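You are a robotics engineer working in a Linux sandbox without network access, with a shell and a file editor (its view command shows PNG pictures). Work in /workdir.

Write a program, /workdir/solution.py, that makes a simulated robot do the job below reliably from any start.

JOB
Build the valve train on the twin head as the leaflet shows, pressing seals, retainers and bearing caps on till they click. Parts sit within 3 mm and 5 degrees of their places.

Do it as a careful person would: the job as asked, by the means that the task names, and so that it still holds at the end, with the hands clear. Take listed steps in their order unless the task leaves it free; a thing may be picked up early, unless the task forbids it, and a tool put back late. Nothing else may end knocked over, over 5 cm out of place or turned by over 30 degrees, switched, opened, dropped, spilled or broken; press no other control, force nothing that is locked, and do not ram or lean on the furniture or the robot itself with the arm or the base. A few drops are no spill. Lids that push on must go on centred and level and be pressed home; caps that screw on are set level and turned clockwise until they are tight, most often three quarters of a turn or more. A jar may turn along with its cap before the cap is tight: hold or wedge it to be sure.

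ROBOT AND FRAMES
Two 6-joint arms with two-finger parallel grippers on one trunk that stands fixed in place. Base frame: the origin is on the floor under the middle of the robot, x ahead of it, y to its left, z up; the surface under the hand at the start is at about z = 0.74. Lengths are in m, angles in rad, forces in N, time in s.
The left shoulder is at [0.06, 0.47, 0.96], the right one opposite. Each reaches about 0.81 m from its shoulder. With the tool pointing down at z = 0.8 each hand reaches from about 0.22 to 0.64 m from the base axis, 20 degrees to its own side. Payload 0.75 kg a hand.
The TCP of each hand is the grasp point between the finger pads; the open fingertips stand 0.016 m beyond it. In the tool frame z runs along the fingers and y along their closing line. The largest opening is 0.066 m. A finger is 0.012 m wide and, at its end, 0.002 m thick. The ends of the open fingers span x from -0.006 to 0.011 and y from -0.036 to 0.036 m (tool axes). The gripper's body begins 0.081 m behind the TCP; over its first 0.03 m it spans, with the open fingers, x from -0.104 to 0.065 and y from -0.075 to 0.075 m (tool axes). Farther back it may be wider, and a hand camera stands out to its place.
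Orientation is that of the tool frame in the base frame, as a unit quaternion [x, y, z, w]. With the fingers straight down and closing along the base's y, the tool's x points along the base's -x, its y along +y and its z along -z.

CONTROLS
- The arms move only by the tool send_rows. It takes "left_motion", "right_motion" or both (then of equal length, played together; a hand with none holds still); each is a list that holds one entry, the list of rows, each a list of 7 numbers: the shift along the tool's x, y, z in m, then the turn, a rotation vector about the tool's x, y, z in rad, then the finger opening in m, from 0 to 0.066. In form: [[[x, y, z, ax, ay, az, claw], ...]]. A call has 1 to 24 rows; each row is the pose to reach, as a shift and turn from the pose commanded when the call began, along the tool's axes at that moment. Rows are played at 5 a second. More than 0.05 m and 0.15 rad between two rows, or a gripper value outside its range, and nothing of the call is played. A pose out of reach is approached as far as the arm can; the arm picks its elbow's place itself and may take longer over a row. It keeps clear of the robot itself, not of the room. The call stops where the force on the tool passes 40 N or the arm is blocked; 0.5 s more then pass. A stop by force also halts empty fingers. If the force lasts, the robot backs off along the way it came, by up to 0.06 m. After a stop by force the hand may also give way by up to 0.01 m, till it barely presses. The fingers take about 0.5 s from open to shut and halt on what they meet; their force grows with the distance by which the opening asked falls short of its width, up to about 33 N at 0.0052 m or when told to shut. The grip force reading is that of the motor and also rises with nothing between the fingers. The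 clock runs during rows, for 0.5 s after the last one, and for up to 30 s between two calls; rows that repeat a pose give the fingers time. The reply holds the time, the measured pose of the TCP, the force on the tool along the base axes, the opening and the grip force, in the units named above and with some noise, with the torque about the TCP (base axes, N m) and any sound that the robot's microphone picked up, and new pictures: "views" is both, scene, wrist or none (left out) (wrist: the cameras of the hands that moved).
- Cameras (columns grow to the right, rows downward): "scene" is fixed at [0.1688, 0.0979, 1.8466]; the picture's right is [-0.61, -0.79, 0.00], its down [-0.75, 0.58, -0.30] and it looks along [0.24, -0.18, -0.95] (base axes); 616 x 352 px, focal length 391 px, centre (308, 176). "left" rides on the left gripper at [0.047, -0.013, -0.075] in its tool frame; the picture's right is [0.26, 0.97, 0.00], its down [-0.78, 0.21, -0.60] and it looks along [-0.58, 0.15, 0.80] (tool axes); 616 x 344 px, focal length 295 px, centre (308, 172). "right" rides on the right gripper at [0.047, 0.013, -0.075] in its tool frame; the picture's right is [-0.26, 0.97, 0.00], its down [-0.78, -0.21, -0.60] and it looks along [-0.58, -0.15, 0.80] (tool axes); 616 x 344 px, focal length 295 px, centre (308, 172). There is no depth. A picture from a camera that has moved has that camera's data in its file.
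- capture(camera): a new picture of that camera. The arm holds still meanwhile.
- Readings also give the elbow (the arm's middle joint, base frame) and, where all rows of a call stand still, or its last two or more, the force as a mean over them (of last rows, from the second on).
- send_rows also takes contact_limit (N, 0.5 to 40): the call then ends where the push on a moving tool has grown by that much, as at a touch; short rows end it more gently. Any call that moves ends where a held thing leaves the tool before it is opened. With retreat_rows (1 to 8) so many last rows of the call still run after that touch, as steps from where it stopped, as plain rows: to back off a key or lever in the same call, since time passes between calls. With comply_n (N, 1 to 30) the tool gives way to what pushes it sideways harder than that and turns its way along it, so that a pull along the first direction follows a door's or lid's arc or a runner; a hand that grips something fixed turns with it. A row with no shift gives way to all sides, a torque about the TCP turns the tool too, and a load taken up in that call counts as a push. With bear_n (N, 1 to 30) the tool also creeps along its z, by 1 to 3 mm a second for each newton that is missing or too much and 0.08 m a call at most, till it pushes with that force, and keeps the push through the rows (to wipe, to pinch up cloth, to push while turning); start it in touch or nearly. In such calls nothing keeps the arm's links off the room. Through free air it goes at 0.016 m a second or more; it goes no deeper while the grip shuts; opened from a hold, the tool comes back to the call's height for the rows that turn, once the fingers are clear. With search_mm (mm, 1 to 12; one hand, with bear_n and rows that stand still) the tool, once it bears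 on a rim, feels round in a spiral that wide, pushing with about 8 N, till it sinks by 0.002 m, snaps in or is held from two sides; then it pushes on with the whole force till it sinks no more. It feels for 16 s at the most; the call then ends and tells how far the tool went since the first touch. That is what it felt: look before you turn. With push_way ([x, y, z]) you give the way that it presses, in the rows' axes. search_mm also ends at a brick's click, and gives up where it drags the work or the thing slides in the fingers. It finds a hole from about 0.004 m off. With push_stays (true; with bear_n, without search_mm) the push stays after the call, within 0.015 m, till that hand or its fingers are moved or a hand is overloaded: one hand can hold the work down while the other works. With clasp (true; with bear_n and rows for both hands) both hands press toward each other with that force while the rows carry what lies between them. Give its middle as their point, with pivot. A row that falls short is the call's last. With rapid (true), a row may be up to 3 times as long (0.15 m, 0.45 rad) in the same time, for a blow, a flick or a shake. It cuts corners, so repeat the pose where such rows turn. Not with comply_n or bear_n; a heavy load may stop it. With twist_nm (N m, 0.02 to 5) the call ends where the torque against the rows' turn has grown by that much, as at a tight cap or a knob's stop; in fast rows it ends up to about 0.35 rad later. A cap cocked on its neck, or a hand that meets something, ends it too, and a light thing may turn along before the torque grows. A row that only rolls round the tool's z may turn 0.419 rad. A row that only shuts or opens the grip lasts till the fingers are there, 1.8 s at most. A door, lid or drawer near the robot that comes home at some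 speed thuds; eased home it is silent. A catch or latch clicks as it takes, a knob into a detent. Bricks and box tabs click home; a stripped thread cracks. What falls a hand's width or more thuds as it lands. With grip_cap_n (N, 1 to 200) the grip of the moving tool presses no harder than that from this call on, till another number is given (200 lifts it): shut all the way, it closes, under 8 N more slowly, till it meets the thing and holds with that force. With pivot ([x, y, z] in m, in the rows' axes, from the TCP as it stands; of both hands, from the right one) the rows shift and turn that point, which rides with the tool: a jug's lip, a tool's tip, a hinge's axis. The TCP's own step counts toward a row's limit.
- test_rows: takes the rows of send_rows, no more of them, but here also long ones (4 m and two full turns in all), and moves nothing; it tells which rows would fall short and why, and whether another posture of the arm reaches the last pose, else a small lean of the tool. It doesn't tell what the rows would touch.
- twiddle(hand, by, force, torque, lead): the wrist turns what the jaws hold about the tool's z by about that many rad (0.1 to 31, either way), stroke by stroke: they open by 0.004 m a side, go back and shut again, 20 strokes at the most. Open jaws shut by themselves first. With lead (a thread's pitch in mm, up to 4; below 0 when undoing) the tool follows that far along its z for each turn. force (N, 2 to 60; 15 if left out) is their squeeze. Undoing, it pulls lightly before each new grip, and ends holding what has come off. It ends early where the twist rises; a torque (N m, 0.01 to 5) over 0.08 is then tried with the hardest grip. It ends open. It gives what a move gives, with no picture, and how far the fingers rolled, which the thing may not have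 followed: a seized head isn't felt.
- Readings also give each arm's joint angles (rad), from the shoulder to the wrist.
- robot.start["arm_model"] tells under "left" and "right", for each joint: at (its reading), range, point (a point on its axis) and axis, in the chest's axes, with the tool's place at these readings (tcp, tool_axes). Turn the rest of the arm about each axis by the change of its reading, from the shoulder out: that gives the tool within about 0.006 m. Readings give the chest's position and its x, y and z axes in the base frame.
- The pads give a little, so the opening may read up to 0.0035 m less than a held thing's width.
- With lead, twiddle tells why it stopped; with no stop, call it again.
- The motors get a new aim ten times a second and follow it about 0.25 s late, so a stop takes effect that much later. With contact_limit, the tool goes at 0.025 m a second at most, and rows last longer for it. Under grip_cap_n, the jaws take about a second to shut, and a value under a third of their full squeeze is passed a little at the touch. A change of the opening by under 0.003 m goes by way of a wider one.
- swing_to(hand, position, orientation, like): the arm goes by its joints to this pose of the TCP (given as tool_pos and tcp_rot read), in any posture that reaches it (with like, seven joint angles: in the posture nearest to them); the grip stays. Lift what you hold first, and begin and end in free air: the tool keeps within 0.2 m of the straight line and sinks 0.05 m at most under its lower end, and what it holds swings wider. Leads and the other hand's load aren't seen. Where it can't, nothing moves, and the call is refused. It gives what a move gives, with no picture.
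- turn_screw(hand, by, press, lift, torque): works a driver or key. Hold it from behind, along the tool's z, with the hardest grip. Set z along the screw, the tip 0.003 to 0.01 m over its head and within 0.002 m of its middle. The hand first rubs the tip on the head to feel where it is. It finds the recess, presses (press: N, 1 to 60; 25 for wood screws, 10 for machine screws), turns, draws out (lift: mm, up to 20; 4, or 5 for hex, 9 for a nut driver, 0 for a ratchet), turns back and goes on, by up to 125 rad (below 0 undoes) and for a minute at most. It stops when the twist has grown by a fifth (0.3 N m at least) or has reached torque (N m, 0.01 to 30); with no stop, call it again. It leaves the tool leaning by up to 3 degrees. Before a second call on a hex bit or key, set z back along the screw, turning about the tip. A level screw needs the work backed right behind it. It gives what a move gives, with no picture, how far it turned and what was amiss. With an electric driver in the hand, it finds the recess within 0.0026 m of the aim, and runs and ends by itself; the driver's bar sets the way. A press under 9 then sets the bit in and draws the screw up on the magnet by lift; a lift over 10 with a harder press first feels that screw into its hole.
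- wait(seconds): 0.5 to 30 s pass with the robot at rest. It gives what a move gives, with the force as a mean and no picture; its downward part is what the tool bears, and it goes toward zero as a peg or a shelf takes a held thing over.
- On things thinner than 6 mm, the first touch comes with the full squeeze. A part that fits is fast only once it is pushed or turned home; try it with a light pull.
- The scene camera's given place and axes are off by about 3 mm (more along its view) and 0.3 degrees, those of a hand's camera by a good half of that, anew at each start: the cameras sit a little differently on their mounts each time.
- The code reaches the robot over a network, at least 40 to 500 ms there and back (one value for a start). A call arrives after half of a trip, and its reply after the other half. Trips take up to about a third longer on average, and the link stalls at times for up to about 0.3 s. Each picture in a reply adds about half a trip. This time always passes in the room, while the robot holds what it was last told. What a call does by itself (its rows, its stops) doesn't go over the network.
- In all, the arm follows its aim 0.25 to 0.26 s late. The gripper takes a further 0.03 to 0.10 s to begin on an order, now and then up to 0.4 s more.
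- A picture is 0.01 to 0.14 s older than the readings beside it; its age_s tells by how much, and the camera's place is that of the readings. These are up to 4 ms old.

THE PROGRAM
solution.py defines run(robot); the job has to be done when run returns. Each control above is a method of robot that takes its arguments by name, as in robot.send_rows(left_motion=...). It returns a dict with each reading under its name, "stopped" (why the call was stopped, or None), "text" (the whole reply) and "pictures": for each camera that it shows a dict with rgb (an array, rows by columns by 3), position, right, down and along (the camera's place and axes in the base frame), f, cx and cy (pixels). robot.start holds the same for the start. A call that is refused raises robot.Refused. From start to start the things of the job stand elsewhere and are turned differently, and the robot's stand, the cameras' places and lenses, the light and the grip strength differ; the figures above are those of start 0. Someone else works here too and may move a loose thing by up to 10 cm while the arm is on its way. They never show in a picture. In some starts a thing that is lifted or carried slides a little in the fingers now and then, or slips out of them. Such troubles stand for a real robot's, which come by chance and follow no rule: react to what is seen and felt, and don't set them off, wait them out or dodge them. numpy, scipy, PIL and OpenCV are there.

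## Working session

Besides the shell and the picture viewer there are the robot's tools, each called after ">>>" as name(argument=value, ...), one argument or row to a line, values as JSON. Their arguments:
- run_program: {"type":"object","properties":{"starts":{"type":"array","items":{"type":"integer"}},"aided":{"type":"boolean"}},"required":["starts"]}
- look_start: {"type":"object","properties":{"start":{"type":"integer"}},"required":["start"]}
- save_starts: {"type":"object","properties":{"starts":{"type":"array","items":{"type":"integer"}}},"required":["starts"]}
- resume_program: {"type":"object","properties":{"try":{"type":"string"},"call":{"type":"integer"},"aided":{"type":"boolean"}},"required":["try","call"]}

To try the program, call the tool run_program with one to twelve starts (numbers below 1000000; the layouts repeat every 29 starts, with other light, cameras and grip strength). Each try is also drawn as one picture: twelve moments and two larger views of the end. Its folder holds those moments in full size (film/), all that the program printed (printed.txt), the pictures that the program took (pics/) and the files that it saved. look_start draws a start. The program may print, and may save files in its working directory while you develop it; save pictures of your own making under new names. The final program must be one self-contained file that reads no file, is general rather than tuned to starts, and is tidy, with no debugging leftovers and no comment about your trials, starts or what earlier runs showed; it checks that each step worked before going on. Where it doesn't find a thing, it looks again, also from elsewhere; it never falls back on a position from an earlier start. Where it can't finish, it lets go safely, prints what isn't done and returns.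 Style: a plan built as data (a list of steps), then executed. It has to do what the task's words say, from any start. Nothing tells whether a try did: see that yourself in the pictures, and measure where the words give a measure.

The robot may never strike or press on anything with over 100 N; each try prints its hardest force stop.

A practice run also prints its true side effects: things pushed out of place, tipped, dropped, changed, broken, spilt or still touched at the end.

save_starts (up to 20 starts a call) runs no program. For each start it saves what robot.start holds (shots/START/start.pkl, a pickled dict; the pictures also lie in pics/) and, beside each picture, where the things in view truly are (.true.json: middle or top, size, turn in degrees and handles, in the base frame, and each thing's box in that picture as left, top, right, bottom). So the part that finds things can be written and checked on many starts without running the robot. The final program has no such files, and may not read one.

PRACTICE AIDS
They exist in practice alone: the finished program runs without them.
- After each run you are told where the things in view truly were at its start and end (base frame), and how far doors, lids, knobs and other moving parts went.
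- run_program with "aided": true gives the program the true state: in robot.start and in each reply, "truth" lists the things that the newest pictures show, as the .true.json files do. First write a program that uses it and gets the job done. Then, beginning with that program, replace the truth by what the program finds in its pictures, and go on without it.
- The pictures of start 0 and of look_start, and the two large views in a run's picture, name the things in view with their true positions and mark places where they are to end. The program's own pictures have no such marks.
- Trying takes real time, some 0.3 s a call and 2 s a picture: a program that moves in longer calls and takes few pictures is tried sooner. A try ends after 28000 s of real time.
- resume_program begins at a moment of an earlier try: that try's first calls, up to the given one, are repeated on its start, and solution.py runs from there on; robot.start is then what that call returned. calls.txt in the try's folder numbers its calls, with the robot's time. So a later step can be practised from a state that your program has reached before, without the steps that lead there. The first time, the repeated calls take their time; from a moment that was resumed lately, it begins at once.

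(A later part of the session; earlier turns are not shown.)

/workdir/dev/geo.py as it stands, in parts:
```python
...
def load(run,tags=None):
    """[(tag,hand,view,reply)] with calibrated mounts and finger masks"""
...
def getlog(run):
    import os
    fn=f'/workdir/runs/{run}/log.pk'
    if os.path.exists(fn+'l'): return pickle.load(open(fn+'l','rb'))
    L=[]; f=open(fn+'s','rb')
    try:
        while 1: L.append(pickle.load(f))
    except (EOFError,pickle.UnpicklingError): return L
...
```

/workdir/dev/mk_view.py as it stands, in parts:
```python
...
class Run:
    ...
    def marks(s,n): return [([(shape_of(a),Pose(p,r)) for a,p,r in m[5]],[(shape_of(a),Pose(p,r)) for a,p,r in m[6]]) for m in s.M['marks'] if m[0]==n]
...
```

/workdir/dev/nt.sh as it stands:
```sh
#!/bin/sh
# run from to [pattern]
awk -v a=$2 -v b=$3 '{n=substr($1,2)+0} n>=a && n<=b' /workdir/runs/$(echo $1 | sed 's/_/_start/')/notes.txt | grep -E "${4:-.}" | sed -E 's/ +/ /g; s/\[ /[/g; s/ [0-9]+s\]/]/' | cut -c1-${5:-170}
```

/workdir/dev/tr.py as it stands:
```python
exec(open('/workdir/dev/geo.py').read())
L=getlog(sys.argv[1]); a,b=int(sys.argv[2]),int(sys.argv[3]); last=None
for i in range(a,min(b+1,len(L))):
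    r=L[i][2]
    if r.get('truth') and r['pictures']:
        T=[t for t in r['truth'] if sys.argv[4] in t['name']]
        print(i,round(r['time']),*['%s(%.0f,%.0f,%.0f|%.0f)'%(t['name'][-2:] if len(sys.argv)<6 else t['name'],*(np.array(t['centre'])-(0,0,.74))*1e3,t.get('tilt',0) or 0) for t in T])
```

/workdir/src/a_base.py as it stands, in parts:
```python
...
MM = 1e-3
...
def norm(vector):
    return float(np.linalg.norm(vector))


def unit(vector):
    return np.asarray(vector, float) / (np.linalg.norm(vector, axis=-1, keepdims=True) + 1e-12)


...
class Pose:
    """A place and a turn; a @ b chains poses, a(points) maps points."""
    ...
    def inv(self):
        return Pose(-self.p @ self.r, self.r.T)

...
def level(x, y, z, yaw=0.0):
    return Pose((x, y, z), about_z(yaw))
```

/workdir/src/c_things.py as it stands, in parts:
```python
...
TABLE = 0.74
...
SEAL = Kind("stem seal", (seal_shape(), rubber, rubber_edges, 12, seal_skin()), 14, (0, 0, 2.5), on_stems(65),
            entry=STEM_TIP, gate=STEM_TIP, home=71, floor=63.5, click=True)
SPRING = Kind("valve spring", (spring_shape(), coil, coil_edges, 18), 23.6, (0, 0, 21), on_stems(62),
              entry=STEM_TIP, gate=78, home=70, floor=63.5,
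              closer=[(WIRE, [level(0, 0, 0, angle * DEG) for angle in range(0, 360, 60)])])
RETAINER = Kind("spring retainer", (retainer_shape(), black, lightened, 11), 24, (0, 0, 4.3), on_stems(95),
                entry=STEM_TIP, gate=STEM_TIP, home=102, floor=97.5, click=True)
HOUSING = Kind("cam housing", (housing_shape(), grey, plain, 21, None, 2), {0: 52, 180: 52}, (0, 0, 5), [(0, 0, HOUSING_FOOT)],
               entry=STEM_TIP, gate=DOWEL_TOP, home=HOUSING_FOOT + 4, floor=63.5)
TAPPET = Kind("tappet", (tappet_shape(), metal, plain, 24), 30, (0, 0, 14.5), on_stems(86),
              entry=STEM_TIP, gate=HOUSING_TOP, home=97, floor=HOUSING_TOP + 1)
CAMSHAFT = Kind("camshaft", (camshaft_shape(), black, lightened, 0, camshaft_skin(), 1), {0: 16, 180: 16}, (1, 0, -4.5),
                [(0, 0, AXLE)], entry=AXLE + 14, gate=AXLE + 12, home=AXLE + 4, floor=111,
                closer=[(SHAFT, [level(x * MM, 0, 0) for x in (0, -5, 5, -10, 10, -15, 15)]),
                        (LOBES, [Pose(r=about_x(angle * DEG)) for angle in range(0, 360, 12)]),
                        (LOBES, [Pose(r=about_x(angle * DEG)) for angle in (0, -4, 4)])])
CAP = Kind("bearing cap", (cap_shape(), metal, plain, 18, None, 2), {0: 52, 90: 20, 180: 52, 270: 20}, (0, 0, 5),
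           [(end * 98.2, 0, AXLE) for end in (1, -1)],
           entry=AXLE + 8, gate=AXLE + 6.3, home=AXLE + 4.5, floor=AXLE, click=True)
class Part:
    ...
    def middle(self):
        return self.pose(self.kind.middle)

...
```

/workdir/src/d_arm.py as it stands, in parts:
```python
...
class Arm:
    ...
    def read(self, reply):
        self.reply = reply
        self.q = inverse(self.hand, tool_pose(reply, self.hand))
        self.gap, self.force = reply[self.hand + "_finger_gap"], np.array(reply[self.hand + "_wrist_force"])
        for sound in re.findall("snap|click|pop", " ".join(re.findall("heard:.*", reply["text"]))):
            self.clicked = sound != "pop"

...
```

```bash
cd /workdir; export OMP_NUM_THREADS=1; cat dev/mk_view.py; ls runs/025_start220/pics | awk -F_ '$1>=592 && $1<=626' | grep png | tr '\n' ' '; python dev/tr.py 025_start220 575 640 camsh | head -20;  python dev/tr.py 025_start215 660 760 camsh | head -30
```

```text
exec(open('/workdir/dev/geo.py').read())
def shape_of(n): v=globals()[n]; return getattr(v,'shape',v)
class Run:
    def __init__(s,run):
        s.name=run; s.L=replay(run); s.M=pickle.load(open(f'/workdir/runs/{run}/marks.pkl','rb')); s.head=Pose(*s.M['head'])
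        R=type('R',(),dict(start=s.L[0][2])); s.arms={h:Arm(R,h) for h in HANDS}
        for a,e in zip(s.arms.values(),s.M['errors']): a.errors=e
    def view(s,n,hand=None):
        r=s.L[n][2]; hand=hand or list(r['pictures'])[0]; a=s.arms[hand]; a.read(r); v=a.look(); v.reply=r; v.n=n; v.tool=a.pose
        for m in s.M['marks']:
            if m[0]==n: v.mat=m[4]
        return v
    def marks(s,n): return [([(shape_of(a),Pose(p,r)) for a,p,r in m[5]],[(shape_of(a),Pose(p,r)) for a,p,r in m[6]]) for m in s.M['marks'] if m[0]==n]
    def picture(s,n,sc=1,crop=None):
        v=s.view(n); im=cv2.resize((255*(v.rgb[...,::-1]/255)**.8).astype(np.uint8),None,fx=sc,fy=sc,interpolation=cv2.INTER_CUBIC); c=None
        for B,K in s.marks(n):
            im=draw(v,B,K,sc,None,(0,0,255) if len(B)==1 and B[0][0] is not HEAD else (0,255,0),im)
            if len(B)==1 and B[0][0] is not HEAD: c=v.project(B[0][1](np.mean(B[0][0].bounds,0)))
        if crop:
            c=np.clip(c if c is not None else (308,172),(crop[0]/2,crop[1]/2),(616-crop[0]/2,344-crop[1]/2)); x,y=((c-np.array(crop)/2)*sc).astype(int); im=im[y:y+int(crop[1]*sc),x:x+int(crop[0]*sc)]
        im=np.ascontiguousarray(im[::-1,::-1]); cv2.putText(im,f'{s.name[9:]}:{n}',(3,13),0,.45,(0,255,255),1); return im
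if __name__=='__main__' and 'mk_view' in sys.argv[0]:
    # out cols scale crop run:call,call ...
    cols,sc=int(sys.argv[1]),float(sys.argv[2]); crop=tuple(map(int,sys.argv[3].split('x'))) if 'x' in sys.argv[3] else None; ims=[]
    for a in sys.argv[4:]:
        run,calls=a.split(':'); R=Run(run.replace('_','_start')); ims+=[R.picture(int(n),sc,crop) for n in calls.split(',')]
    tile(ims,cols,'/workdir/v/a.png',rot=False)
597_left.png 598_left.png 599_left.png 604_left.png 606_left.png 620_left.png 622_right.png 624_right.png 625_right.png 585 1052 ft(506,-244,19|101)
587 1063 ft(506,-244,19|101)
589 1075 ft(506,-244,19|101)
591 1086 ft(506,-244,19|101)
592 1094 ft(506,-244,19|101)
593 1097 ft(506,-244,19|101)
600 1111 ft(422,-5,152|84)
601 1114 ft(422,-6,132|85)
612 1145 ft(422,-6,147|85)
613 1147 ft(424,-5,128|86)
626 1183 ft(507,-247,75|102)
632 1195 ft(508,-243,19|101)
634 1206 ft(508,-243,19|101)
636 1219 ft(508,-243,19|101)
637 1230 ft(508,-243,19|101)
638 1233 ft(508,-243,19|101)
```

```bash
cd /workdir; export OMP_NUM_THREADS=1; head -20 dev/geo.py; ls runs/025_start220/pics | grep png | tail -20 | tr '\n' ' '; python dev/mk_view.py 2 1.2 0 025_220:593,600,601,613 025_215:653,665 && echo ok
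```

```text
import sys,glob,pickle,json
src=''.join(open(f).read() for f in sorted(glob.glob('/workdir/src/*.py'))); exec(src)
sys.path.insert(0,'/workdir/dev'); import kin
np.set_printoptions(precision=2,suppress=True,linewidth=180)
def darkmask(v):
    g=cv2.GaussianBlur(v.rgb.max(2),(0,0),1.5); return g
def draw(v,bodies,blockers=(),s=3,box=None,col=(0,0,255),im=None):
    if im is None: im=cv2.resize((255*(v.rgb[...,::-1]/255)**.8).astype(np.uint8),None,fx=s,fy=s,interpolation=cv2.INTER_CUBIC)
    p,u,n=visible_edges(v,bodies,blockers)
    for a in u: cv2.circle(im,tuple(np.rint(((a+.5)*s-.5)*4).astype(int)),4,col,-1,cv2.LINE_AA,2)
    if box=='auto':
        lo=np.maximum(u.min(0)-8,0).astype(int)*s; hi=(u.max(0)+8).astype(int)*s; im=im[lo[1]:hi[1],lo[0]:hi[0]]
    return im
def tile(ims,cols,fn,rot=True):
    H=max(i.shape[0] for i in ims);W=max(i.shape[1] for i in ims)
    ims=[cv2.copyMakeBorder(np.ascontiguousarray(i[::-1,::-1]) if rot else i,0,H-i.shape[0],0,W-i.shape[1],0) for i in ims]
    while len(ims)%cols: ims.append(ims[0]*0)
    cv2.imwrite(fn,np.vstack([np.hstack(ims[i:i+cols]) for i in range(0,len(ims),cols)]))

def load(run,tags=None):
986_left.png 986_right.png 987_left.png 987_right.png 988_left.png 988_right.png 989_left.png 989_right.png 990_left.png 990_right.png 991_left.png 991_right.png 992_left.png 992_right.png 993_left.png 993_right.png 994_left.png 994_right.png 995_left.png 995_right.png ok
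```

View /workdir/v/a.png

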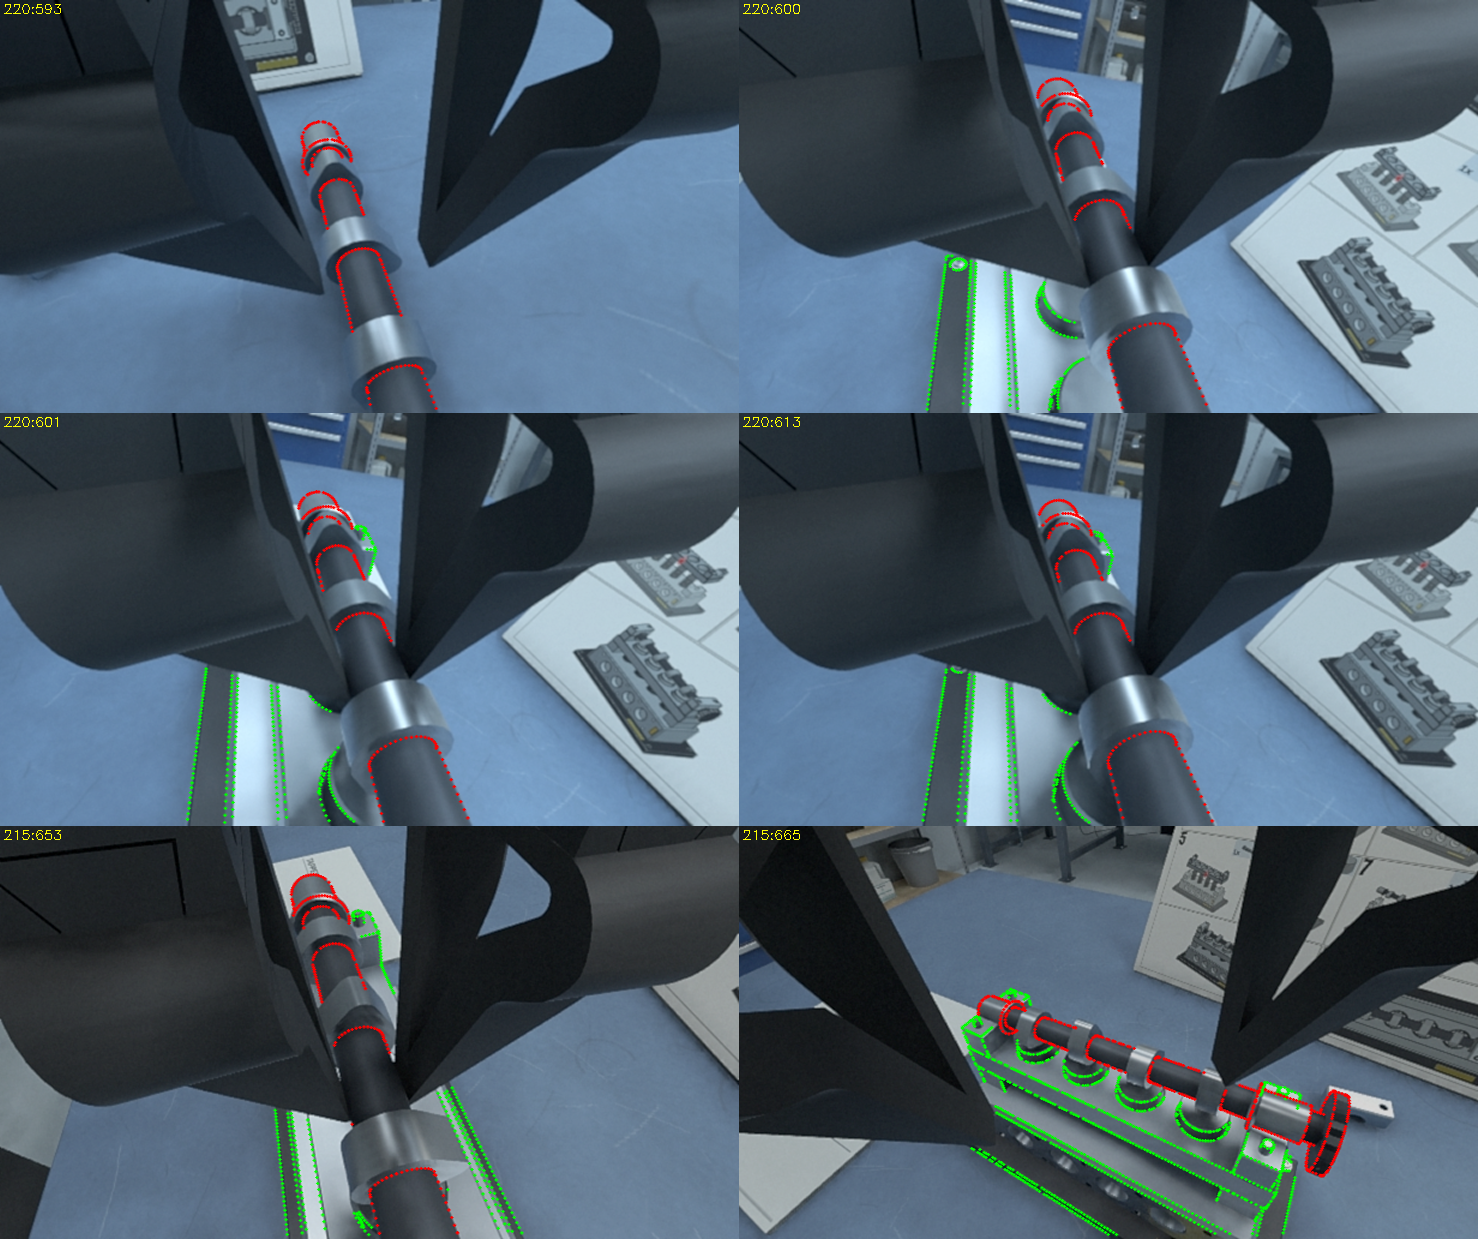

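```bash
cd /workdir; export OMP_NUM_THREADS=1; sed -n 20,90p dev/geo.py; python - <<'E'
import pickle
f=open('/workdir/runs/025_start215/log.pks','rb'); L=[]
try:
    while 1: L.append(pickle.load(f))
except EOFError: pass
for t in L[653][2]['truth']: print(t)
print([t for t in L[0][2]['truth'] if 'head' in t['name']])
E
```

```text
def load(run,tags=None):
    """[(tag,hand,view,reply)] with calibrated mounts and finger masks"""
    L=pickle.load(open(f'/workdir/runs/{run}/log.pkl','rb')); M={h:find_mount(L[0][1],h) for h in HANDS}; out=[]
    for e in L:
        t,r=e[:2]
        for h in HANDS:
            if h in r.get('pictures',{}) and h+'_tool_pos' in r and (tags is None or t in tags):
                v=View(r['pictures'][h]); v.mount=M[h]; v.tool=tool_pose(r,h); v.pose=v.told=v.tool@M[h]; cover_fingers(v,M[h],r[h+'_finger_gap']); v.hand=h; v.reply=r; v.tag=t; out.append(v)
    return out
def refine(make,P,free,obs,reaches=(4,3,2,2),prior=3.0,paint=plain,pp=(.02,.1)):
    """make(P)->[(shape,pose)]; obs=[[view,pose]] ; refines P[free] and the poses"""
    P=dict(P); P0=dict(P)
    def pts(P,v,pose):
        o=[s.outline((pose@p).inv(v.pose.p)) for s,p in make(P)]
        return np.vstack([(pose@p)(a[0]) for a,(s,p) in zip(o,make(P))])
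    for reach in reaches:
        B=make(P); Bd=[make({**P,k:P[k]+1e-4}) for k in free]; J=[];O=[];W=[]; n=len(free)
        for i,(v,pose) in enumerate(obs):
            get=lambda B:np.vstack([(pose@p)(s.outline((pose@p).inv(v.pose.p))[0]) for s,p in B])
            allp=get(B); p,u,nr=visible_edges(v,[(s,pose@q) for s,q in B])
            from scipy.spatial import cKDTree
            idx=cKDTree(allp).query(p)[1]; j=edge_jacobian(v,p,nr,pose.p); row=np.zeros((len(p),n+6*len(obs))); row[:,n+6*i:n+6*i+6]=j
            for k,b in enumerate(Bd):
                q=get(b)
                if len(q)==len(allp): row[:,k]=((q[idx]-p)/1e-4*j[:,:3]).sum(1)
            o,w=find_edges(v,u,nr,reach,paint,v.scale(pose.p)); J.append(row);O.append(o);W.append(w)
        J,O,W=map(np.vstack,(J,O,W)); pr=np.diag([prior**-2]*n+([pp[0]**-2]*3+[pp[1]**-2]*3)*len(obs)); x=np.zeros(J.shape[1]); d=np.r_[[P[k]-P0[k] for k in free],np.zeros(6*len(obs))]
        for sc in np.geomspace(.7*reach,.5,6):
            m=O-(J@x)[:,None]; w=W*np.exp(-.5*(m/sc)**2); w/=(w.sum(1,keepdims=True)+.15)*max(sc,.8)**2
            H=J.T@(J*w.sum(1)[:,None]); x+=np.linalg.solve(H+pr,J.T@(w*m).sum(1)-pr@(x+d))
        for k,a in zip(free,x): P[k]+=a
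        for i,o in enumerate(obs): o[1]=o[1].nudged(x[n+6*i:n+6*i+6])
    sd=np.sqrt(np.diag(np.linalg.inv(H+pr)))
    print(' '.join(f'{k}={P[k]:.2f}({s:.2f})' for k,s in zip(free,sd)),'hit',(abs(m).min(1)<.7).mean().round(2))
    return P
def pnp(v,P,uv):
    K=np.array([[v.f,0,v.centre[0]],[0,v.f,v.centre[1]],[0,0,1]]); uv=np.array([615,343])-np.array(uv,float)
    ok,r,t=cv2.solvePnP(np.array(P,float)*MM,uv,K,None,flags=cv2.SOLVEPNP_SQPNP); return v.pose@Pose(t.ravel(),turn(r))
def truth(r,name): return [t for t in r['truth'] if name in t['name']]
exec(open('/workdir/dev/x3.py').read())
def getlog(run):
    import os
    fn=f'/workdir/runs/{run}/log.pk'
    if os.path.exists(fn+'l'): return pickle.load(open(fn+'l','rb'))
    L=[]; f=open(fn+'s','rb')
    try:
        while 1: L.append(pickle.load(f))
    except (EOFError,pickle.UnpicklingError): return L
def replay(run):
    """replies of a Spy log with their pictures"""
    L=getlog(run)
    class Lazy(dict):
        def __missing__(s,k): s['rgb']=cv2.imread(s['file'])[...,::-1]; return s['rgb']
    F={c:sorted(glob.glob(f'/workdir/runs/{run}/pics/*_{c}.png'),key=lambda f:int(f.split('/')[-1].split('_')[0])) for c in ('left','right','scene')}
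    for i,(n,kw,r) in enumerate(L):
        for c in r['pictures']: r['pictures'][c]=Lazy(r['pictures'][c],file=F[c].pop(0) if F[c] else None)
    return L
class Fake:
    """plays a log back, whatever is asked"""
    class Refused(Exception): pass
    def __init__(s,run): s.L=replay(run); s.start=s.L[0][2]; s.n=0; s.truth=[r['truth'] for n,k,r in s.L[:8] if r.get('truth')]; s.quiet=False
    def send_rows(s,**k): s.n=min(s.n+1,len(s.L)-1); return s.L[s.n][2]
    def note(s,*a):
        if not s.quiet:
            with np.printoptions(precision=1): print(f'[{s.n}]',*[round(float(x),2) if isinstance(x,(float,np.floating)) else x for x in a])
[]
```

```bash
cd /workdir; sed -n 150,369p src/b_edges.py
```

```text
# Paints: each turns a picture in nominal light, with so many pixels to the metre, into one that brings something out.

def plain(tone, scale):
    return tone


def lightened(tone, scale):
    return 23 * np.sqrt(tone)


def rubber_edges(tone, scale):
    light = lightened(tone, scale)
    return np.dstack([2.2 * (light[..., 1] - light[..., 2]), 0.8 * light[..., 1]])


def dark(tone, scale):
    return ramp(tone[..., 2], 100, 75)


def bare_mat(tone, scale):
    return ramp(abs(contrast(tone, 2, 0) - 0.23) + abs(contrast(tone, 2, 1) - 0.11), 0.08, 0.05) * (1 - dark(tone, scale))


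def rubber(tone, scale):
    return ramp(contrast(tone, 1, 2), -0.06, 0.03) * ramp(contrast(tone, 1, 0), 0.06, 0.14)


def closed_up(image, width):
    size = int(np.clip(width, 3, 35)) | 1
    return cv2.morphologyEx(image, cv2.MORPH_CLOSE, cv2.getStructuringElement(cv2.MORPH_ELLIPSE, (size, size)))


def coil(tone, scale):
    """The blue of springs, closed up between the coils."""
    return closed_up(ramp(contrast(tone, 2, 1), 0.14, 0.25), 11 * MM * scale)


def wire_edges(tone, scale):
    """The blue of springs, against mat, white and black alike."""
    return 7 * np.clip(tone @ np.float32([0.55, -1, 0.455]), 0, 18)


def coil_edges(tone, scale):
    return closed_up(cv2.GaussianBlur(wire_edges(tone, scale), (0, 0), 0.6), 9 * MM * scale)


def black(tone, scale):
    return ramp(tone[..., 2], 140, 105) * ramp(contrast(tone, 2, 0), 0.23, 0.18) * ramp(contrast(tone, 1, 2), 0.03, 0)


def grey(tone, scale):
    return ramp(contrast(tone, 2, 0), 0.2, 0.14)


def metal(tone, scale):
    return grey(tone, scale) * ramp(tone[..., 1], 75, 105)


def white(tone, scale):
    return grey(tone, scale) * ramp(tone[..., 1], 140, 180)


def brass(tone, scale):
    return ramp(contrast(tone, 0, 2), 0.08, 0.2) * (tone[..., 0] > 0.9 * tone[..., 1])


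class View:
    """A picture with its camera's pose (x right, y down, z along)."""

    def __init__(self, picture):
        self.rgb = np.asarray(picture["rgb"], np.uint8)
        self.f = float(picture["f"])
        self.centre = np.array([picture["cx"] - 0.5, picture["cy"] - 0.5])
        u, _, v = np.linalg.svd(np.array([picture["right"], picture["down"], picture["along"]], float).T)
        self.pose = Pose(picture["position"], u @ v)
        self.covered = np.zeros(self.rgb.shape[:2], np.uint8)
        self.mat = MAT_COLOUR

    def project(self, points):
        local = (np.asarray(points) - self.pose.p) @ self.pose.r
        depth = np.maximum(local[..., 2:], 1e-3)
        return local[..., :2] / depth * self.f + self.centre

    def scale(self, point):
        """Pixels to the metre at a point."""
        return self.f / max((point - self.pose.p) @ self.pose.r[:, 2], 0.02)

    def ray(self, pixels):
        flat = (np.asarray(pixels, float) - self.centre) / self.f
        return np.concatenate([flat, np.ones(flat.shape[:-1] + (1,))], -1) @ self.pose.r.T

    def at_height(self, pixels, z):
        rays = self.ray(pixels)
        return self.pose.p + rays * (z - self.pose.p[2]) / np.minimum(rays[..., 2:], -1e-3)

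    def open_at(self, pixels, margin=2):
        """Which pixels lie in the picture and are not behind a finger."""
        h, w = self.covered.shape
        u, v = np.moveaxis(np.rint(np.clip(pixels, -1, 1e4)).astype(int), -1, 0)
        inside = (u >= margin) & (v >= margin) & (u < w - margin) & (v < h - margin)
        return inside & (self.covered[np.clip(v, 0, h - 1), np.clip(u, 0, w - 1)] == 0)

    def shows(self, points, margin=2):
        return self.open_at(self.project(points), margin)

    def painted(self, paint, scale, low=(0, 0), high=(None, None)):
        tone = self.rgb[low[1]:high[1], low[0]:high[0]] * (MAT_COLOUR / self.mat).astype(np.float32)
        return paint(cv2.GaussianBlur(tone, (0, 0), 0.7), scale)

    def sample(self, pixels, paint, scale):
        """The painted picture at the pixels (rows, ..., 2)."""
        flat, size, margin = pixels.reshape(-1, 2), np.array(self.rgb.shape[1::-1]), 4 + 8 * MM * scale
        low = np.clip(flat.min(0) - margin, 0, size - 2).astype(int)
        image = self.painted(paint, scale, low, np.clip(flat.max(0) + margin, low + 2, size).astype(int))
        places = (pixels - low).astype(np.float32).reshape(len(pixels), -1, 2)
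        found = cv2.remap(image, places, None, cv2.INTER_LINEAR, borderMode=cv2.BORDER_REPLICATE)
        return found.reshape(pixels.shape[:-1] + image.shape[2:])

    def balance(self, usual):
        """Takes the mat's colour as the measure of the light; the usual one where little mat shows."""
        pixels = self.rgb[::4, ::4][self.covered[::4, ::4] == 0] + 1.0
        red, green, blue = pixels.T
        matlike = (blue > 1.35 * red) & (blue < 2.2 * red) & (blue > 1.1 * green) & (blue < 1.5 * green) & (green > 60)
        self.mat = np.median(pixels[matlike], 0) if matlike.sum() > 500 else usual


def edge_profiles(view, pixels, normals, reach, paint, scale):
    """How strong an edge lies across each normal, at whole pixels from -reach to reach."""
    spots = pixels[:, None] + np.arange(-reach - 1, reach + 2)[:, None] * normals[:, None]
    lanes = spots[:, :, None] + np.array([-1, 0, 1])[:, None] * (normals[:, ::-1] * (1, -1))[:, None, None]
    values = view.sample(lanes, paint, scale).reshape(lanes.shape[:3] + (-1,))
    ahead, aside = values[:, 2:] - values[:, :-2], values[:, :, 2] - values[:, :, 0]
    across = np.sqrt(((3 * ahead[:, :, 0] + 10 * ahead[:, :, 1] + 3 * ahead[:, :, 2]) ** 2).mean(2)) / 32
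    along = np.sqrt(((3 * aside[:, :-2] + 10 * aside[:, 1:-1] + 3 * aside[:, 2:]) ** 2).mean(2)) / 32
    return across, (along < 0.55 * across + 0.5) & view.open_at(spots[:, 1:-1], 1)


def find_edges(view, pixels, normals, reach, paint, scale, keep=3):
    """The few strongest edges along each normal: their offsets (px) and strengths (0 to 1)."""
    strength, valid = edge_profiles(view, pixels, normals, reach + 1, paint, scale)
    before, here, after = strength[:, :-2], strength[:, 1:-1], strength[:, 2:]
    peaks = np.where((here >= before) & (here > after) & valid[:, 1:-1] & (here > 2.5), here, 0)
    offsets = np.arange(-reach, reach + 1) + 0.5 * (after - before) / np.maximum(2 * here - before - after, 1e-3)
    best = np.argsort(-peaks, 1)[:, :keep]
    peaks = np.take_along_axis(peaks, best, 1)
    weights = np.minimum(peaks / 12, 1) * np.sqrt(peaks / (peaks[:, :1] + 1e-6))
    return np.where(peaks > 0, np.take_along_axis(offsets, best, 1), 99), weights


def visible_edges(view, bodies, blockers=()):
    """The edge points of the bodies (shape, pose) that the view shows, with their normals in it."""
    eye = view.pose.p
    points, tangents = [], []
    for shape, pose in bodies:
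        p, t = shape.outline(pose.inv(eye))
        points.append(pose(p))
        tangents.append(t @ pose.r.T)
    points, tangents = np.vstack(points), np.vstack(tangents)
    keep = view.shows(points, 3)
    points, tangents = points[keep], tangents[keep]
    for group, grow in ((bodies, -0.35 * MM), (blockers, 1.2 * MM)):
        keep = ~hidden(points, eye, group, grow)
        points, tangents = points[keep], tangents[keep]
    pixels = view.project(points)
    ahead = view.project(points + 0.1 * MM * tangents) - pixels
    normals = unit(ahead)[:, ::-1] * (1, -1)
    heading = np.rint(np.arctan2(normals[:, 1], normals[:, 0]) * 4 / math.pi) % 4
    cells = np.floor(pixels / 2.5) @ (4, 4000) + heading
    keep = np.unique(cells, return_index=True)[1]
    return points[keep], pixels[keep], normals[keep]


def edge_jacobian(view, points, normals, pivot):
    """Pixels along each normal for a shift of the points and a turn about the pivot."""
    local = (points - view.pose.p) @ view.pose.r
    slope = np.c_[normals, -(normals * local[:, :2]).sum(1) / local[:, 2]] * (view.f / local[:, 2:])
    slope = slope @ view.pose.r.T
    return np.c_[slope, np.cross(points - pivot, slope)]


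def spread(shift, tilt, spin=None, height=None):
    """The weight matrix of a guess that is good to so many mm and degrees."""
    sigma = np.r_[np.array([shift, shift, shift if height is None else height]) * MM,
                  np.array([tilt, tilt, tilt if spin is None else spin]) * DEG]
    return np.diag(sigma ** -2.0)


class Fit:
    """Where a thing's edges fit best, and how sure that is. share: the part of them that was found, count: how many
    points that is, evenness: the geometric mean of the shares on all its sides."""

    def __init__(self, pose, hits=(), sides=np.zeros(0, int), weight=np.zeros((6, 6))):
        self.pose, self.weight, self.roll = pose, weight, 0.0
        self.count = float(np.sum(hits))
        self.share = self.count / max(len(hits), 1)
        shares = (np.bincount(sides, hits, 8) + 0.4 * self.share) / (np.bincount(sides, minlength=8) + 1)
        self.evenness = float(np.prod(shares) ** (1 / 8))


def fit_edges(view, shapes, guess, prior, reaches, blockers=(), paint=plain):
    """Moves a rigid group of shapes (shape, pose in the group) till its edges lie on the view's edges."""
    pose = guess
    for reach in reaches:
        points, pixels, normals = visible_edges(view, [(shape, pose @ within) for shape, within in shapes], blockers)
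        if len(points) < 6:
            return Fit(pose)
        offsets, strengths = find_edges(view, pixels, normals, reach, paint, view.scale(pose.p))
        rows = edge_jacobian(view, points, normals, pose.p)
        drift, step = pose.step_from(guess), np.zeros(6)
        for scale in np.geomspace(0.7 * reach, max(0.5, 0.15 * reach), 6):
            miss = offsets - (rows @ step)[:, None]
            votes = strengths * np.exp(-0.5 * (miss / scale) ** 2)
            votes /= (votes.sum(1, keepdims=True) + 0.15) * max(scale, 0.8) ** 2
            weight = rows.T @ (rows * votes.sum(1)[:, None])
            step += np.linalg.solve(weight + prior, rows.T @ (votes * miss).sum(1) - prior @ (drift + step))
        pose = pose.nudged(step)
    hits = (np.minimum(2 * strengths, 1) * np.exp(-0.5 * ((offsets - (rows @ step)[:, None]) / 0.8) ** 2)).max(1)
    sides = np.floor(np.arctan2(*(pixels - view.project(pose.p)).T) * 4 / math.pi).astype(int) % 8
    return Fit(pose, hits, sides, weight)
```

```bash
cd /workdir; export OMP_NUM_THREADS=1; cat > dev/t_ax.py <<'E'
exec(open('/workdir/dev/geo.py').read())
import os
rows=[]
for d in sorted(glob.glob('/workdir/runs/02[0-25]_*')+glob.glob('/workdir/runs/01[89]_*')):
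    run=os.path.basename(d)
    if not os.path.exists(d+'/marks.pkl'): continue
    M=pickle.load(open(d+'/marks.pkl','rb')); L=getlog(run); 
    if not M['head']: continue
    head=Pose(*M['head']); H=[t for n,k,r in L for t in r.get('truth') or [] if t['name']=='cam housing']
    if not H or H[-1]['centre'][2]<0.84: continue
    seat=np.array(H[-1]['centre'])+(0,0,0.863-0.846); by={}
    for m in M['marks']: by.setdefault(m[0],[]).append(m)
    k=0
    for n,ms in by.items():
        if len(ms)==2 and ms[0][5][0][0]=='CAMSHAFT' and ms[1][5][0][0]=='HEAD':
            T=[t for t in L[n][2]['truth'] if t['name']=='camshaft']
            if not T: continue
            cam=Pose(*ms[0][5][0][1:]); h=Pose(*ms[1][5][0][1:]); s=CAMSHAFT.seats[0]
            true=np.array(T[0]['centre'])-seat; c=cam(CAMSHAFT.middle)
            e1=((h@s).inv(c)-(head.r.T@true))/MM; e0=((head@s).inv(c)-(head.r.T@true))/MM
            k+=1
            if true[2]<0.02 and k<5: print(run,n,ms[0][1],'true',head.r.T@true/MM,'err local',e1,'err world',e0); rows.append(np.r_[e1,e0])
rows=np.array(rows); print(len(rows),'mean',rows.mean(0),'sd',rows.std(0),'max',abs(rows).max(0))
E
python dev/t_ax.py | sed -E 's/ +/ /g; s/_start/_/' | tail -62; python - <<'E'
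exec(open('/workdir/dev/geo.py').read())
L=getlog('025_start215'); print([r['truth'][-3:] for n,k,r in L[650:656] if r.get('truth')][:1])
E
```

```text
018_11 633 right true [ 8.99 -2.06 13. ] err local [ 0.99 -0.51 -0.21] err world [ 1.56 -0.09 0.08]
018_30 436 right true [ 7.03 -1.88 15. ] err local [ 1.65 -0.83 0.75] err world [1.97 0.17 0.94]
018_32 551 right true [ 6.01 0.95 19. ] err local [ 1.34 0.68 -0.09] err world [ 2.37 -0.54 0.53]
018_33 485 right true [ 6. -0.13 17. ] err local [ 2.23 -1.32 -0.22] err world [ 2.67 -0.52 -0.75]
018_34 483 right true [ 4.99 -2.03 17. ] err local [ 1.06 0.25 -0.11] err world [ 2.75 0.16 -1.33]
018_37 437 right true [ 8.02 -2.96 15. ] err local [ 1.2 -0.47 -1. ] err world [1.79 1.25 1.41]
018_39 851 right true [ 7. -0.99 16. ] err local [ 0.75 0.42 -2.92] err world [ 1.71 -0.11 -1.22]
018_41 599 right true [ 7. 0. 18.] err local [ 1.82 -0.18 -0.65] err world [ 1.65 -0.6 -0.02]
018_43 509 right true [ 6.99 1.05 19. ] err local [-0.37 0.03 -0.48] err world [ 2.07 -1.95 1.05]
020_18 478 right true [ 6.01 -1.98 7. ] err local [3.25 0.11 0.85] err world [ 2.65 -2.84 1.07]
020_19 449 right true [ 7. -1.99 19. ] err local [ 0.25 -0.05 -0.63] err world [ 3.04 -0.23 -0.9 ]
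020_20 562 right true [ 9.98 -4.05 15. ] err local [ 0.97 -0.49 1.92] err world [ 2.53 -0.57 0.99]
020_22 506 right true [10. 1.04 19. ] err local [ 1.4 -0.56 -1.03] err world [1.23 0.54 0.51]
020_24 482 right true [ 9. 0.03 16. ] err local [0.04 0.18 2.15] err world [ 1.88 -1.47 -0.59]
020_25 519 right true [ 9.98 -1.18 16. ] err local [-0.41 0.88 -1.27] err world [ 0.02 0.06 -1.78]
020_26 478 right true [ 7. -1. 18.] err local [ 0.16 -0.95 -0.83] err world [ 2.53 -0.84 -0.62]
020_27 515 right true [ 8. -0.04 14. ] err local [1.58 0.41 1.3 ] err world [ 1.71 -0.95 0.2 ]
020_33 499 right true [ 5.98 -1.14 17. ] err local [ 1.01 0.62 -1.18] err world [ 1.33 0.39 -1.37]
020_35 501 right true [10.06 -3.86 13. ] err local [ 0.31 -1.34 2.15] err world [ 2.54 0.21 -0.2 ]
020_44 473 right true [ 6.99 -4.02 10. ] err local [ 4.34 -1.19 2.43] err world [ 2.09 -1.04 1.88]
021_19 524 right true [ 7. -2.99 17. ] err local [2.52 0.1 1.91] err world [ 3.03 0.07 -1.93]
021_20 468 right true [ 7. -0.05 18. ] err local [-0.5 -0.11 0.07] err world [0.82 0.22 0.14]
021_22 505 right true [ 5. -0.97 16. ] err local [0.7 0.2 2.12] err world [ 1.04 0.19 -0.34]
021_26 494 right true [ 9. -1. 18.] err local [ 0.26 0.38 -1.03] err world [ 1.64 0.06 -0.88]
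021_27 555 right true [10. -0. 16.] err local [ 1.4 -0.05 -0.26] err world [ 0.75 -1.29 -0.01]
021_30 493 right true [ 8.01 -0.88 16. ] err local [-0.36 0.1 -1.79] err world [ 1.33 1.17 -0.9 ]
021_34 519 right true [ 7.01 1.95 16. ] err local [ 2.17 -0.29 -1.64] err world [ 1.98 -0.13 -2.11]
022_20 515 right true [ 6. 0.98 14. ] err local [-0.76 -0.35 -0.7 ] err world [ 1.2 -0.05 0.66]
022_44 441 right true [ 6. -1.03 12. ] err local [ 1.24 -0.01 1.17] err world [ 0.86 -0.97 0.67]
022_60 501 right true [ 8.01 -1.97 19. ] err local [ 0.29 -0.01 0.43] err world [1.65 1.24 0.36]
022_65 506 right true [ 6. -0.99 19. ] err local [ 0.75 -0.16 0.22] err world [ 1.48 -0.34 -0.22]
022_66 444 right true [ 7.01 -0.96 14. ] err local [ 0.27 -0.78 -0.33] err world [ 1.84 -0.54 0.3 ]
022_66 475 right true [ 6.02 -2.96 17. ] err local [ 3.21 -0.76 3.1 ] err world [ 1.23 -0.42 0.16]
022_66 476 right true [ 3.01 -1.98 12. ] err local [ 1.07 -0.73 2.34] err world [ 1.53 -0.37 0.45]
022_68 548 right true [ 9. -0.97 16. ] err local [ 2.39 -0.11 -0.23] err world [ 1.25 -0.37 -0.46]
022_69 573 right true [ 4.98 -3.04 10. ] err local [1.15 0.06 0.1 ] err world [ 1.28 0.3 -0.18]
022_70 548 right true [ 8. -0. 17.] err local [ 2.61 0.07 -0.82] err world [ 1.72 -0.44 -0.6 ]
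022_72 445 right true [ 7.01 -0.96 11. ] err local [ 0.78 0.04 -0.19] err world [ 1.03 -2.53 0.94]
025_214 696 right true [ 1.97 -4.02 9. ] err local [ 2.62 -0.57 2.99] err world [ 1.85 0.78 -0.95]
025_214 708 right true [ 2.98 -2.02 17. ] err local [ 5.8 -0.72 5.36] err world [ 1.76 0.78 -0.97]
025_216 600 right true [13. -0.99 7. ] err local [ 0.64 0.83 -0.28] err world [ 1. 0.19 -0.36]
025_217 537 right true [ 5.01 -1.97 8. ] err local [ 3.08 -0.78 4.52] err world [ 1.84 -1.75 0.96]
025_218 722 right true [10. -0.04 16. ] err local [ 0.09 -0.6 -1.77] err world [ 0.39 -1.37 0.37]
025_219 628 left true [ 1. -1. 14.] err local [4.46 0.38 6.38] err world [ 2.2 0.14 -0.27]
025_219 640 left true [0. 0. 7.] err local [ 0.83 -0.78 2.08] err world [ 1.02 -0.12 -0.71]
025_220 601 right true [ 6.01 -2.98 9. ] err local [ 2.6 -0.61 2.9 ] err world [ 1.91 -0.92 -0.29]
025_220 613 right true [ 5. -0.98 5. ] err local [ 2.65 -0.05 2.83] err world [ 2.06 -1.5 -0.82]
025_221 805 left true [ 4.01 -1.99 10. ] err local [ 1.95 -1.25 0.3 ] err world [1.02 0.72 1.99]
025_222 560 right true [ 7. -1. 19.] err local [ 0.39 0.4 -0.81] err world [ 1.47 0.16 -0.42]
025_223 624 right true [ 7. -1.01 18. ] err local [ 2.41 0.26 -1.41] err world [ 1.89 -0.27 0.4 ]
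025_224 725 right true [ 6. -0.09 16. ] err local [ 0.99 -0.39 -0.33] err world [ 1.36 0.55 -0.14]
025_225 606 right true [ 5. -0.98 13. ] err local [ 1.41 0.13 -0.47] err world [ 0.98 0.82 -0.48]
52 mean [ 1.4 -0.2 0.53 1.66 -0.29 -0.11] sd [1.33 0.54 1.87 0.64 0.88 0.9 ] max [5.8 1.34 6.38 3.04 2.84 2.11]
[]
```

```bash
cd /workdir; export OMP_NUM_THREADS=1; cat > dev/t_ax2.py <<'E'
exec(open('/workdir/dev/geo.py').read())
import os
rows=[]; ends=[]
for d in sorted(glob.glob('/workdir/runs/02[0-25]_*')+glob.glob('/workdir/runs/01[89]_*')):
    run=os.path.basename(d)
    if not os.path.exists(d+'/marks.pkl'): continue
    M=pickle.load(open(d+'/marks.pkl','rb')); L=getlog(run); 
    if not M['head']: continue
    head=Pose(*M['head']); H=[t for n,k,r in L for t in r.get('truth') or [] if t['name']=='cam housing']
    if not H or H[-1]['centre'][2]<0.84: continue
    seat=np.array(H[-1]['centre'])+(0,0,0.863-0.846); by={}
    for m in M['marks']: by.setdefault(m[0],[]).append(m)
    k=0; s=CAMSHAFT.seats[0]
    for n,ms in by.items():
        T=[t for t in L[n][2].get('truth') or [] if t['name']=='camshaft']
        if len(ms)==2 and ms[1][5][0][0]=='CAMSHAFT' and ms[0][5][0][0]=='HEAD' and T:
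            cam=Pose(*ms[1][5][0][1:]); h=Pose(*ms[0][5][0][1:]); true=head.r.T@(np.array(T[0]['centre'])-seat)/MM
            ends.append(np.r_[true,(h@s).inv(cam.p)/MM]); 
            if abs(true[2])>1.5: print(run,n,ends[-1],T[0].get('size'))
        if len(ms)==2 and ms[0][5][0][0]=='CAMSHAFT' and ms[1][5][0][0]=='HEAD' and T:
            cam=Pose(*ms[0][5][0][1:]); h=Pose(*ms[1][5][0][1:])
            true=head.r.T@(np.array(T[0]['centre'])-seat); c=cam(CAMSHAFT.middle)
            e1=((h@s).inv(c)-true)/MM; e0=((head@s).inv(c)-true)/MM; los=head.r.T@unit((head@s).p-ms[0][2])
            k+=1
            if true[2]<0.025 and k<5: rows.append(np.r_[e1,e0,e1-los*(los@(e1-e0)),los])
rows=np.array(rows); print(len(rows),'\nmean',rows.mean(0),'\nsd',rows.std(0),'\nmaxdev',abs(rows-rows.mean(0)).max(0))
ends=np.array(ends); ok=ends[abs(ends[:,2])<1.5]; print(len(ok),ok.mean(0),ok.std(0),np.unique(ok[:,0].round(),return_counts=True), (ok[:,0]-ok[:,3]).mean())
E
python dev/t_ax2.py | sed -E 's/ +/ /g; s/_start/_/' | tail -32
```

```text
021_19 655 [ 4. 0. 2. -0.13 -1.27 3.69] [0.234, 0.042, 0.042]
021_19 657 [ 4. 0. 2. -1.9 -1.39 5.63] [0.234, 0.042, 0.042]
022_66 452 [ 7. 0.04 4. 3.05 -0.95 4.74] [0.234, 0.042, 0.042]
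022_66 454 [ 7. 0.04 4. 2.13 -0.34 4.52] [0.234, 0.042, 0.042]
022_66 456 [7. 0.04 4. 2.71 0.15 5.04] [0.234, 0.042, 0.042]
022_66 461 [ 7. 0.04 4. 3.04 -0.97 4.97] [0.234, 0.042, 0.042]
022_66 463 [ 7. 0.04 4. 3.18 -0.41 3.84] [0.234, 0.042, 0.042]
022_66 465 [7. 0.04 4. 2.96 0.26 5.57] [0.234, 0.042, 0.042]
63 
mean [ 1.45 -0.23 0.54 1.75 -0.38 -0.13 1.23 -0.12 0.3 -0.52 0.13 -0.82] 
sd [1.37 0.57 1.96 0.67 0.88 0.92 0.87 0.67 0.92 0.14 0.12 0.07] 
maxdev [4.35 1.29 5.85 1.78 2.46 2.12 2.11 1.82 2.39 0.94 0.4 0.16]
72 [ 5.35 -0.02 0.01 0.33 -0.89 1.93] [0.69 0.17 0.12 1.11 1.05 1.16] (array([4., 5., 6.]), array([ 9, 29, 34])) 5.016576181785573
```

```bash
cd /workdir; export OMP_NUM_THREADS=1; cat > dev/t_ax3.py <<'E'
exec(open('/workdir/dev/geo.py').read())
import os,collections
rows=collections.defaultdict(list); K={'SEAL':SEAL,'SPRING':SPRING,'RETAINER':RETAINER,'HOUSING':HOUSING,'TAPPET':TAPPET,'CAP':CAP,'CAMSHAFT':CAMSHAFT}
for d in sorted(glob.glob('/workdir/runs/02[0-25]_*')):
    run=os.path.basename(d)
    if not os.path.exists(d+'/marks.pkl'): continue
    M=pickle.load(open(d+'/marks.pkl','rb')); L=getlog(run); 
    if not M['head']: continue
    head=Pose(*M['head']); H=[t for n,k,r in L for t in r.get('truth') or [] if t['name']=='cam housing']
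    if not H or H[-1]['centre'][2]<0.84: continue
    true_head=level(*np.round(np.array(H[-1]['centre'][:2])/.025)*.025,TABLE,-math.pi/2); by={}
    for m in M['marks']: by.setdefault(m[0],[]).append(m)
    for n,ms in by.items():
        if len(ms)==2 and ms[1][5][0][0]=='HEAD' and ms[0][5][0][0] in K:
            kind=K[ms[0][5][0][0]]; c=Pose(*ms[0][5][0][1:])(kind.middle); h=Pose(*ms[1][5][0][1:])
            T=[t for t in L[n][2].get('truth') or [] if kind.name in t['name'] and norm(np.array(t['centre'])-c)<0.012 and t['centre'][2]>TABLE+kind.seats[0].p[2]+kind.middle[2]+0.006]
            if not T: continue
            true=true_head.inv(np.array(T[0]['centre']))
            rows[kind.name].append(np.r_[h.inv(c)-true,head.inv(c)-true]/MM)
for k,r in rows.items():
    r=np.array(r); print(k,len(r),'\n mean',r.mean(0),'\n sd  ',r.std(0),'\n max ',abs(r-r.mean(0)).max(0))
E
python dev/t_ax3.py | sed -E 's/_start/_/' | tail -32
```

```text
stem seal 299 
 mean [ 0.03 -0.42  0.23  0.09  0.22 -0.08] 
 sd   [0.67 0.67 1.05 0.89 1.13 1.32] 
 max  [6.36 2.29 4.16 7.06 4.12 3.6 ]
valve spring 504 
 mean [-0.05 -0.03 -0.06 -0.14  0.39 -0.31] 
 sd   [1.14 1.2  2.18 1.29 1.51 2.3 ] 
 max  [6.48 4.5  6.89 7.29 4.88 6.87]
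spring retainer 272 
 mean [ 0.08  0.46 -0.97  0.18  0.71 -1.33] 
 sd   [0.73 0.47 0.65 0.86 0.77 0.89] 
 max  [2.15 1.44 2.76 3.04 2.59 2.67]
cam housing 131 
 mean [ 0.46 -0.13 -0.6   0.69 -0.44 -1.49] 
 sd   [0.83 0.49 0.97 0.73 1.02 1.18] 
 max  [4.69 2.26 3.26 2.17 2.93 2.54]
tappet 336 
 mean [ 0.09 -0.04  0.57  0.16  0.48 -0.28] 
 sd   [0.71 0.5  0.85 0.67 0.99 0.92] 
 max  [2.17 1.47 5.14 1.89 3.23 2.97]
camshaft 147 
 mean [ 1.7  -0.46  2.4   1.62 -0.18  0.42] 
 sd   [2.02 0.62 2.21 0.61 0.83 0.74] 
 max  [4.47 1.58 5.45 2.07 2.64 2.16]
bearing cap 81 
 mean [-0.82  0.63 -0.66 -0.45  0.23 -1.21] 
 sd   [1.25 0.44 0.74 1.13 0.78 0.9 ] 
 max  [3.17 1.82 2.09 3.03 1.76 2.19]
```

```bash
cd /workdir; export OMP_NUM_THREADS=1; sh dev/nt.sh 025_217 74 136 "spot|stock stem|ASTR|DROP|==" 170; python dev/tr.py 025_start217 74 136 seal | awk 'NF>2' | head -14; echo; sh dev/nt.sh 025_221 404 450 "spot|stock spring ret|ASTR|DROP|==" 170;  python dev/tr.py 025_start221 404 450 retainer | awk 'NF>2' | head -12
```

```text
[74] DROP 7 8 [419.1 40.8 146.3]
[79] ASTRAY it has slipped out of the fingers
[80] spot 0.92(345,187,12|0) -> 0.00(346,186,12|0)
[81] spot 0.92(345,187,12|0) -> 0.00(342,187,12|0)
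[83] spot 0.92(345,187,12|0) -> 0.00(344,188,12|0)
[84] spot 0.92(418,42,68|0) -> 0.00(421,43,68|0)
[86] spot 0.92(418,42,68|0) -> 0.00(421,43,68|0)
[87] spot 0.92(418,42,68|0) -> 0.00(421,43,68|0)
[87] == stem seal left cost 2.36 tilt 4.0 1.02(534,313,12|0) to [-21. 0. 65.]
[88] spot 1.02(534,313,12|0) -> 0.91(535,313,12|0)
[123] stock stem seal
[135] stock stem seal
[135] == valve spring left cost 0.05 tilt 4.0 0.70(409,343,23|0) to [-63. 0. 62.]
[136] spot 0.70(409,343,23|0) -> 0.89(410,343,23|0)
80 168 al(425,-63,72|0) al(425,63,72|0) al(536,315,12|0)
81 174 al(425,-63,72|0) al(425,63,72|0) al(536,315,12|0)
83 183 al(425,-63,72|0) al(425,63,72|0) al(536,315,12|0)
84 185 al(425,-63,72|0) al(425,63,72|0) al(536,315,12|0)
86 194 al(425,-63,72|0) al(425,63,72|0) al(536,315,12|0)
87 199 al(425,-63,72|0) al(425,63,72|0) al(536,315,12|0)
88 204 al(425,-63,72|0) al(425,63,72|0) al(536,315,12|0)
89 205 al(425,-63,72|0) al(425,63,72|0) al(536,315,12|0)
95 214 al(425,-63,72|0) al(425,63,72|0) al(424,19,133|0)
96 216 al(425,-63,72|0) al(425,63,72|0) al(426,22,119|3)
112 239 al(425,63,72|0) al(425,21,72|0)
113 241 al(425,63,72|0) al(425,21,72|0)
114 246 al(425,63,72|0) al(425,21,72|0)
115 248 al(425,63,72|0) al(425,21,72|0)

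[404] DROP 22 24 [436.6 29.6 152. ]
[409] ASTRAY it has slipped out of the fingers
[410] spot 0.62(286,429,12|0) -> 0.02(275,430,11|0)
[411] spot 0.62(286,429,12|0) -> 0.02(281,431,11|0)
[413] spot 0.62(286,429,12|0) -> 0.03(277,428,11|0)
[414] spot 0.62(436,29,68|0) -> 0.29(431,18,68|0)
[415] spot 0.62(436,29,68|0) -> 0.15(431,17,68|0)
[416] spot 0.62(436,29,68|0) -> 0.23(429,42,68|0)
[429] stock spring retainer 0.18(427,-1,118|2)
[429] == spring retainer right cost 0.69 tilt 13.0 0.18(427,-1,118|2) to [63. 0. 95.]
[430] spot 0.18(427,-1,118|2) -> 0.39(485,91,12|80)
[432] spot 0.39(485,91,12|80) -> 0.05(481,85,11|82)
[434] spot 0.39(485,91,12|80) -> 0.17(481,85,11|82)
[435] spot 0.39(485,91,12|80) -> 0.17(481,85,11|82)
[448] stock spring retainer
[448] == cam housing right cost 1.9 tilt 20.0 0.69(298,-264,24|1) to [0. 0. 81.5]
[449] spot 0.69(298,-264,24|1) -> 0.88(298,-264,24|0)
410 712 er(425,29,101|0) er(425,71,101|0) er(433,27,112|3)
411 718 er(425,29,101|0) er(425,71,101|0) er(433,27,112|3)
413 728 er(425,29,101|0) er(425,71,101|0) er(433,27,112|3)
414 733 er(425,29,101|0) er(425,71,101|0) er(433,27,112|3)
415 741 er(425,29,101|0) er(425,71,101|0) er(433,27,112|3)
416 748 er(425,29,101|0) er(425,71,101|0) er(433,27,112|3)
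418 757 er(425,29,101|0) er(425,71,101|0) er(433,27,112|3)
419 760 er(425,29,101|0) er(425,71,101|0) er(433,27,112|3)
420 764 er(425,29,101|0) er(425,71,101|0) er(433,27,112|3)
421 766 er(425,29,101|0) er(425,71,101|0) er(433,27,112|3)
422 770 er(425,29,101|0) er(425,71,101|0) er(433,27,112|3)
423 772 er(425,29,101|0) er(425,71,101|0) er(433,27,112|3)
```

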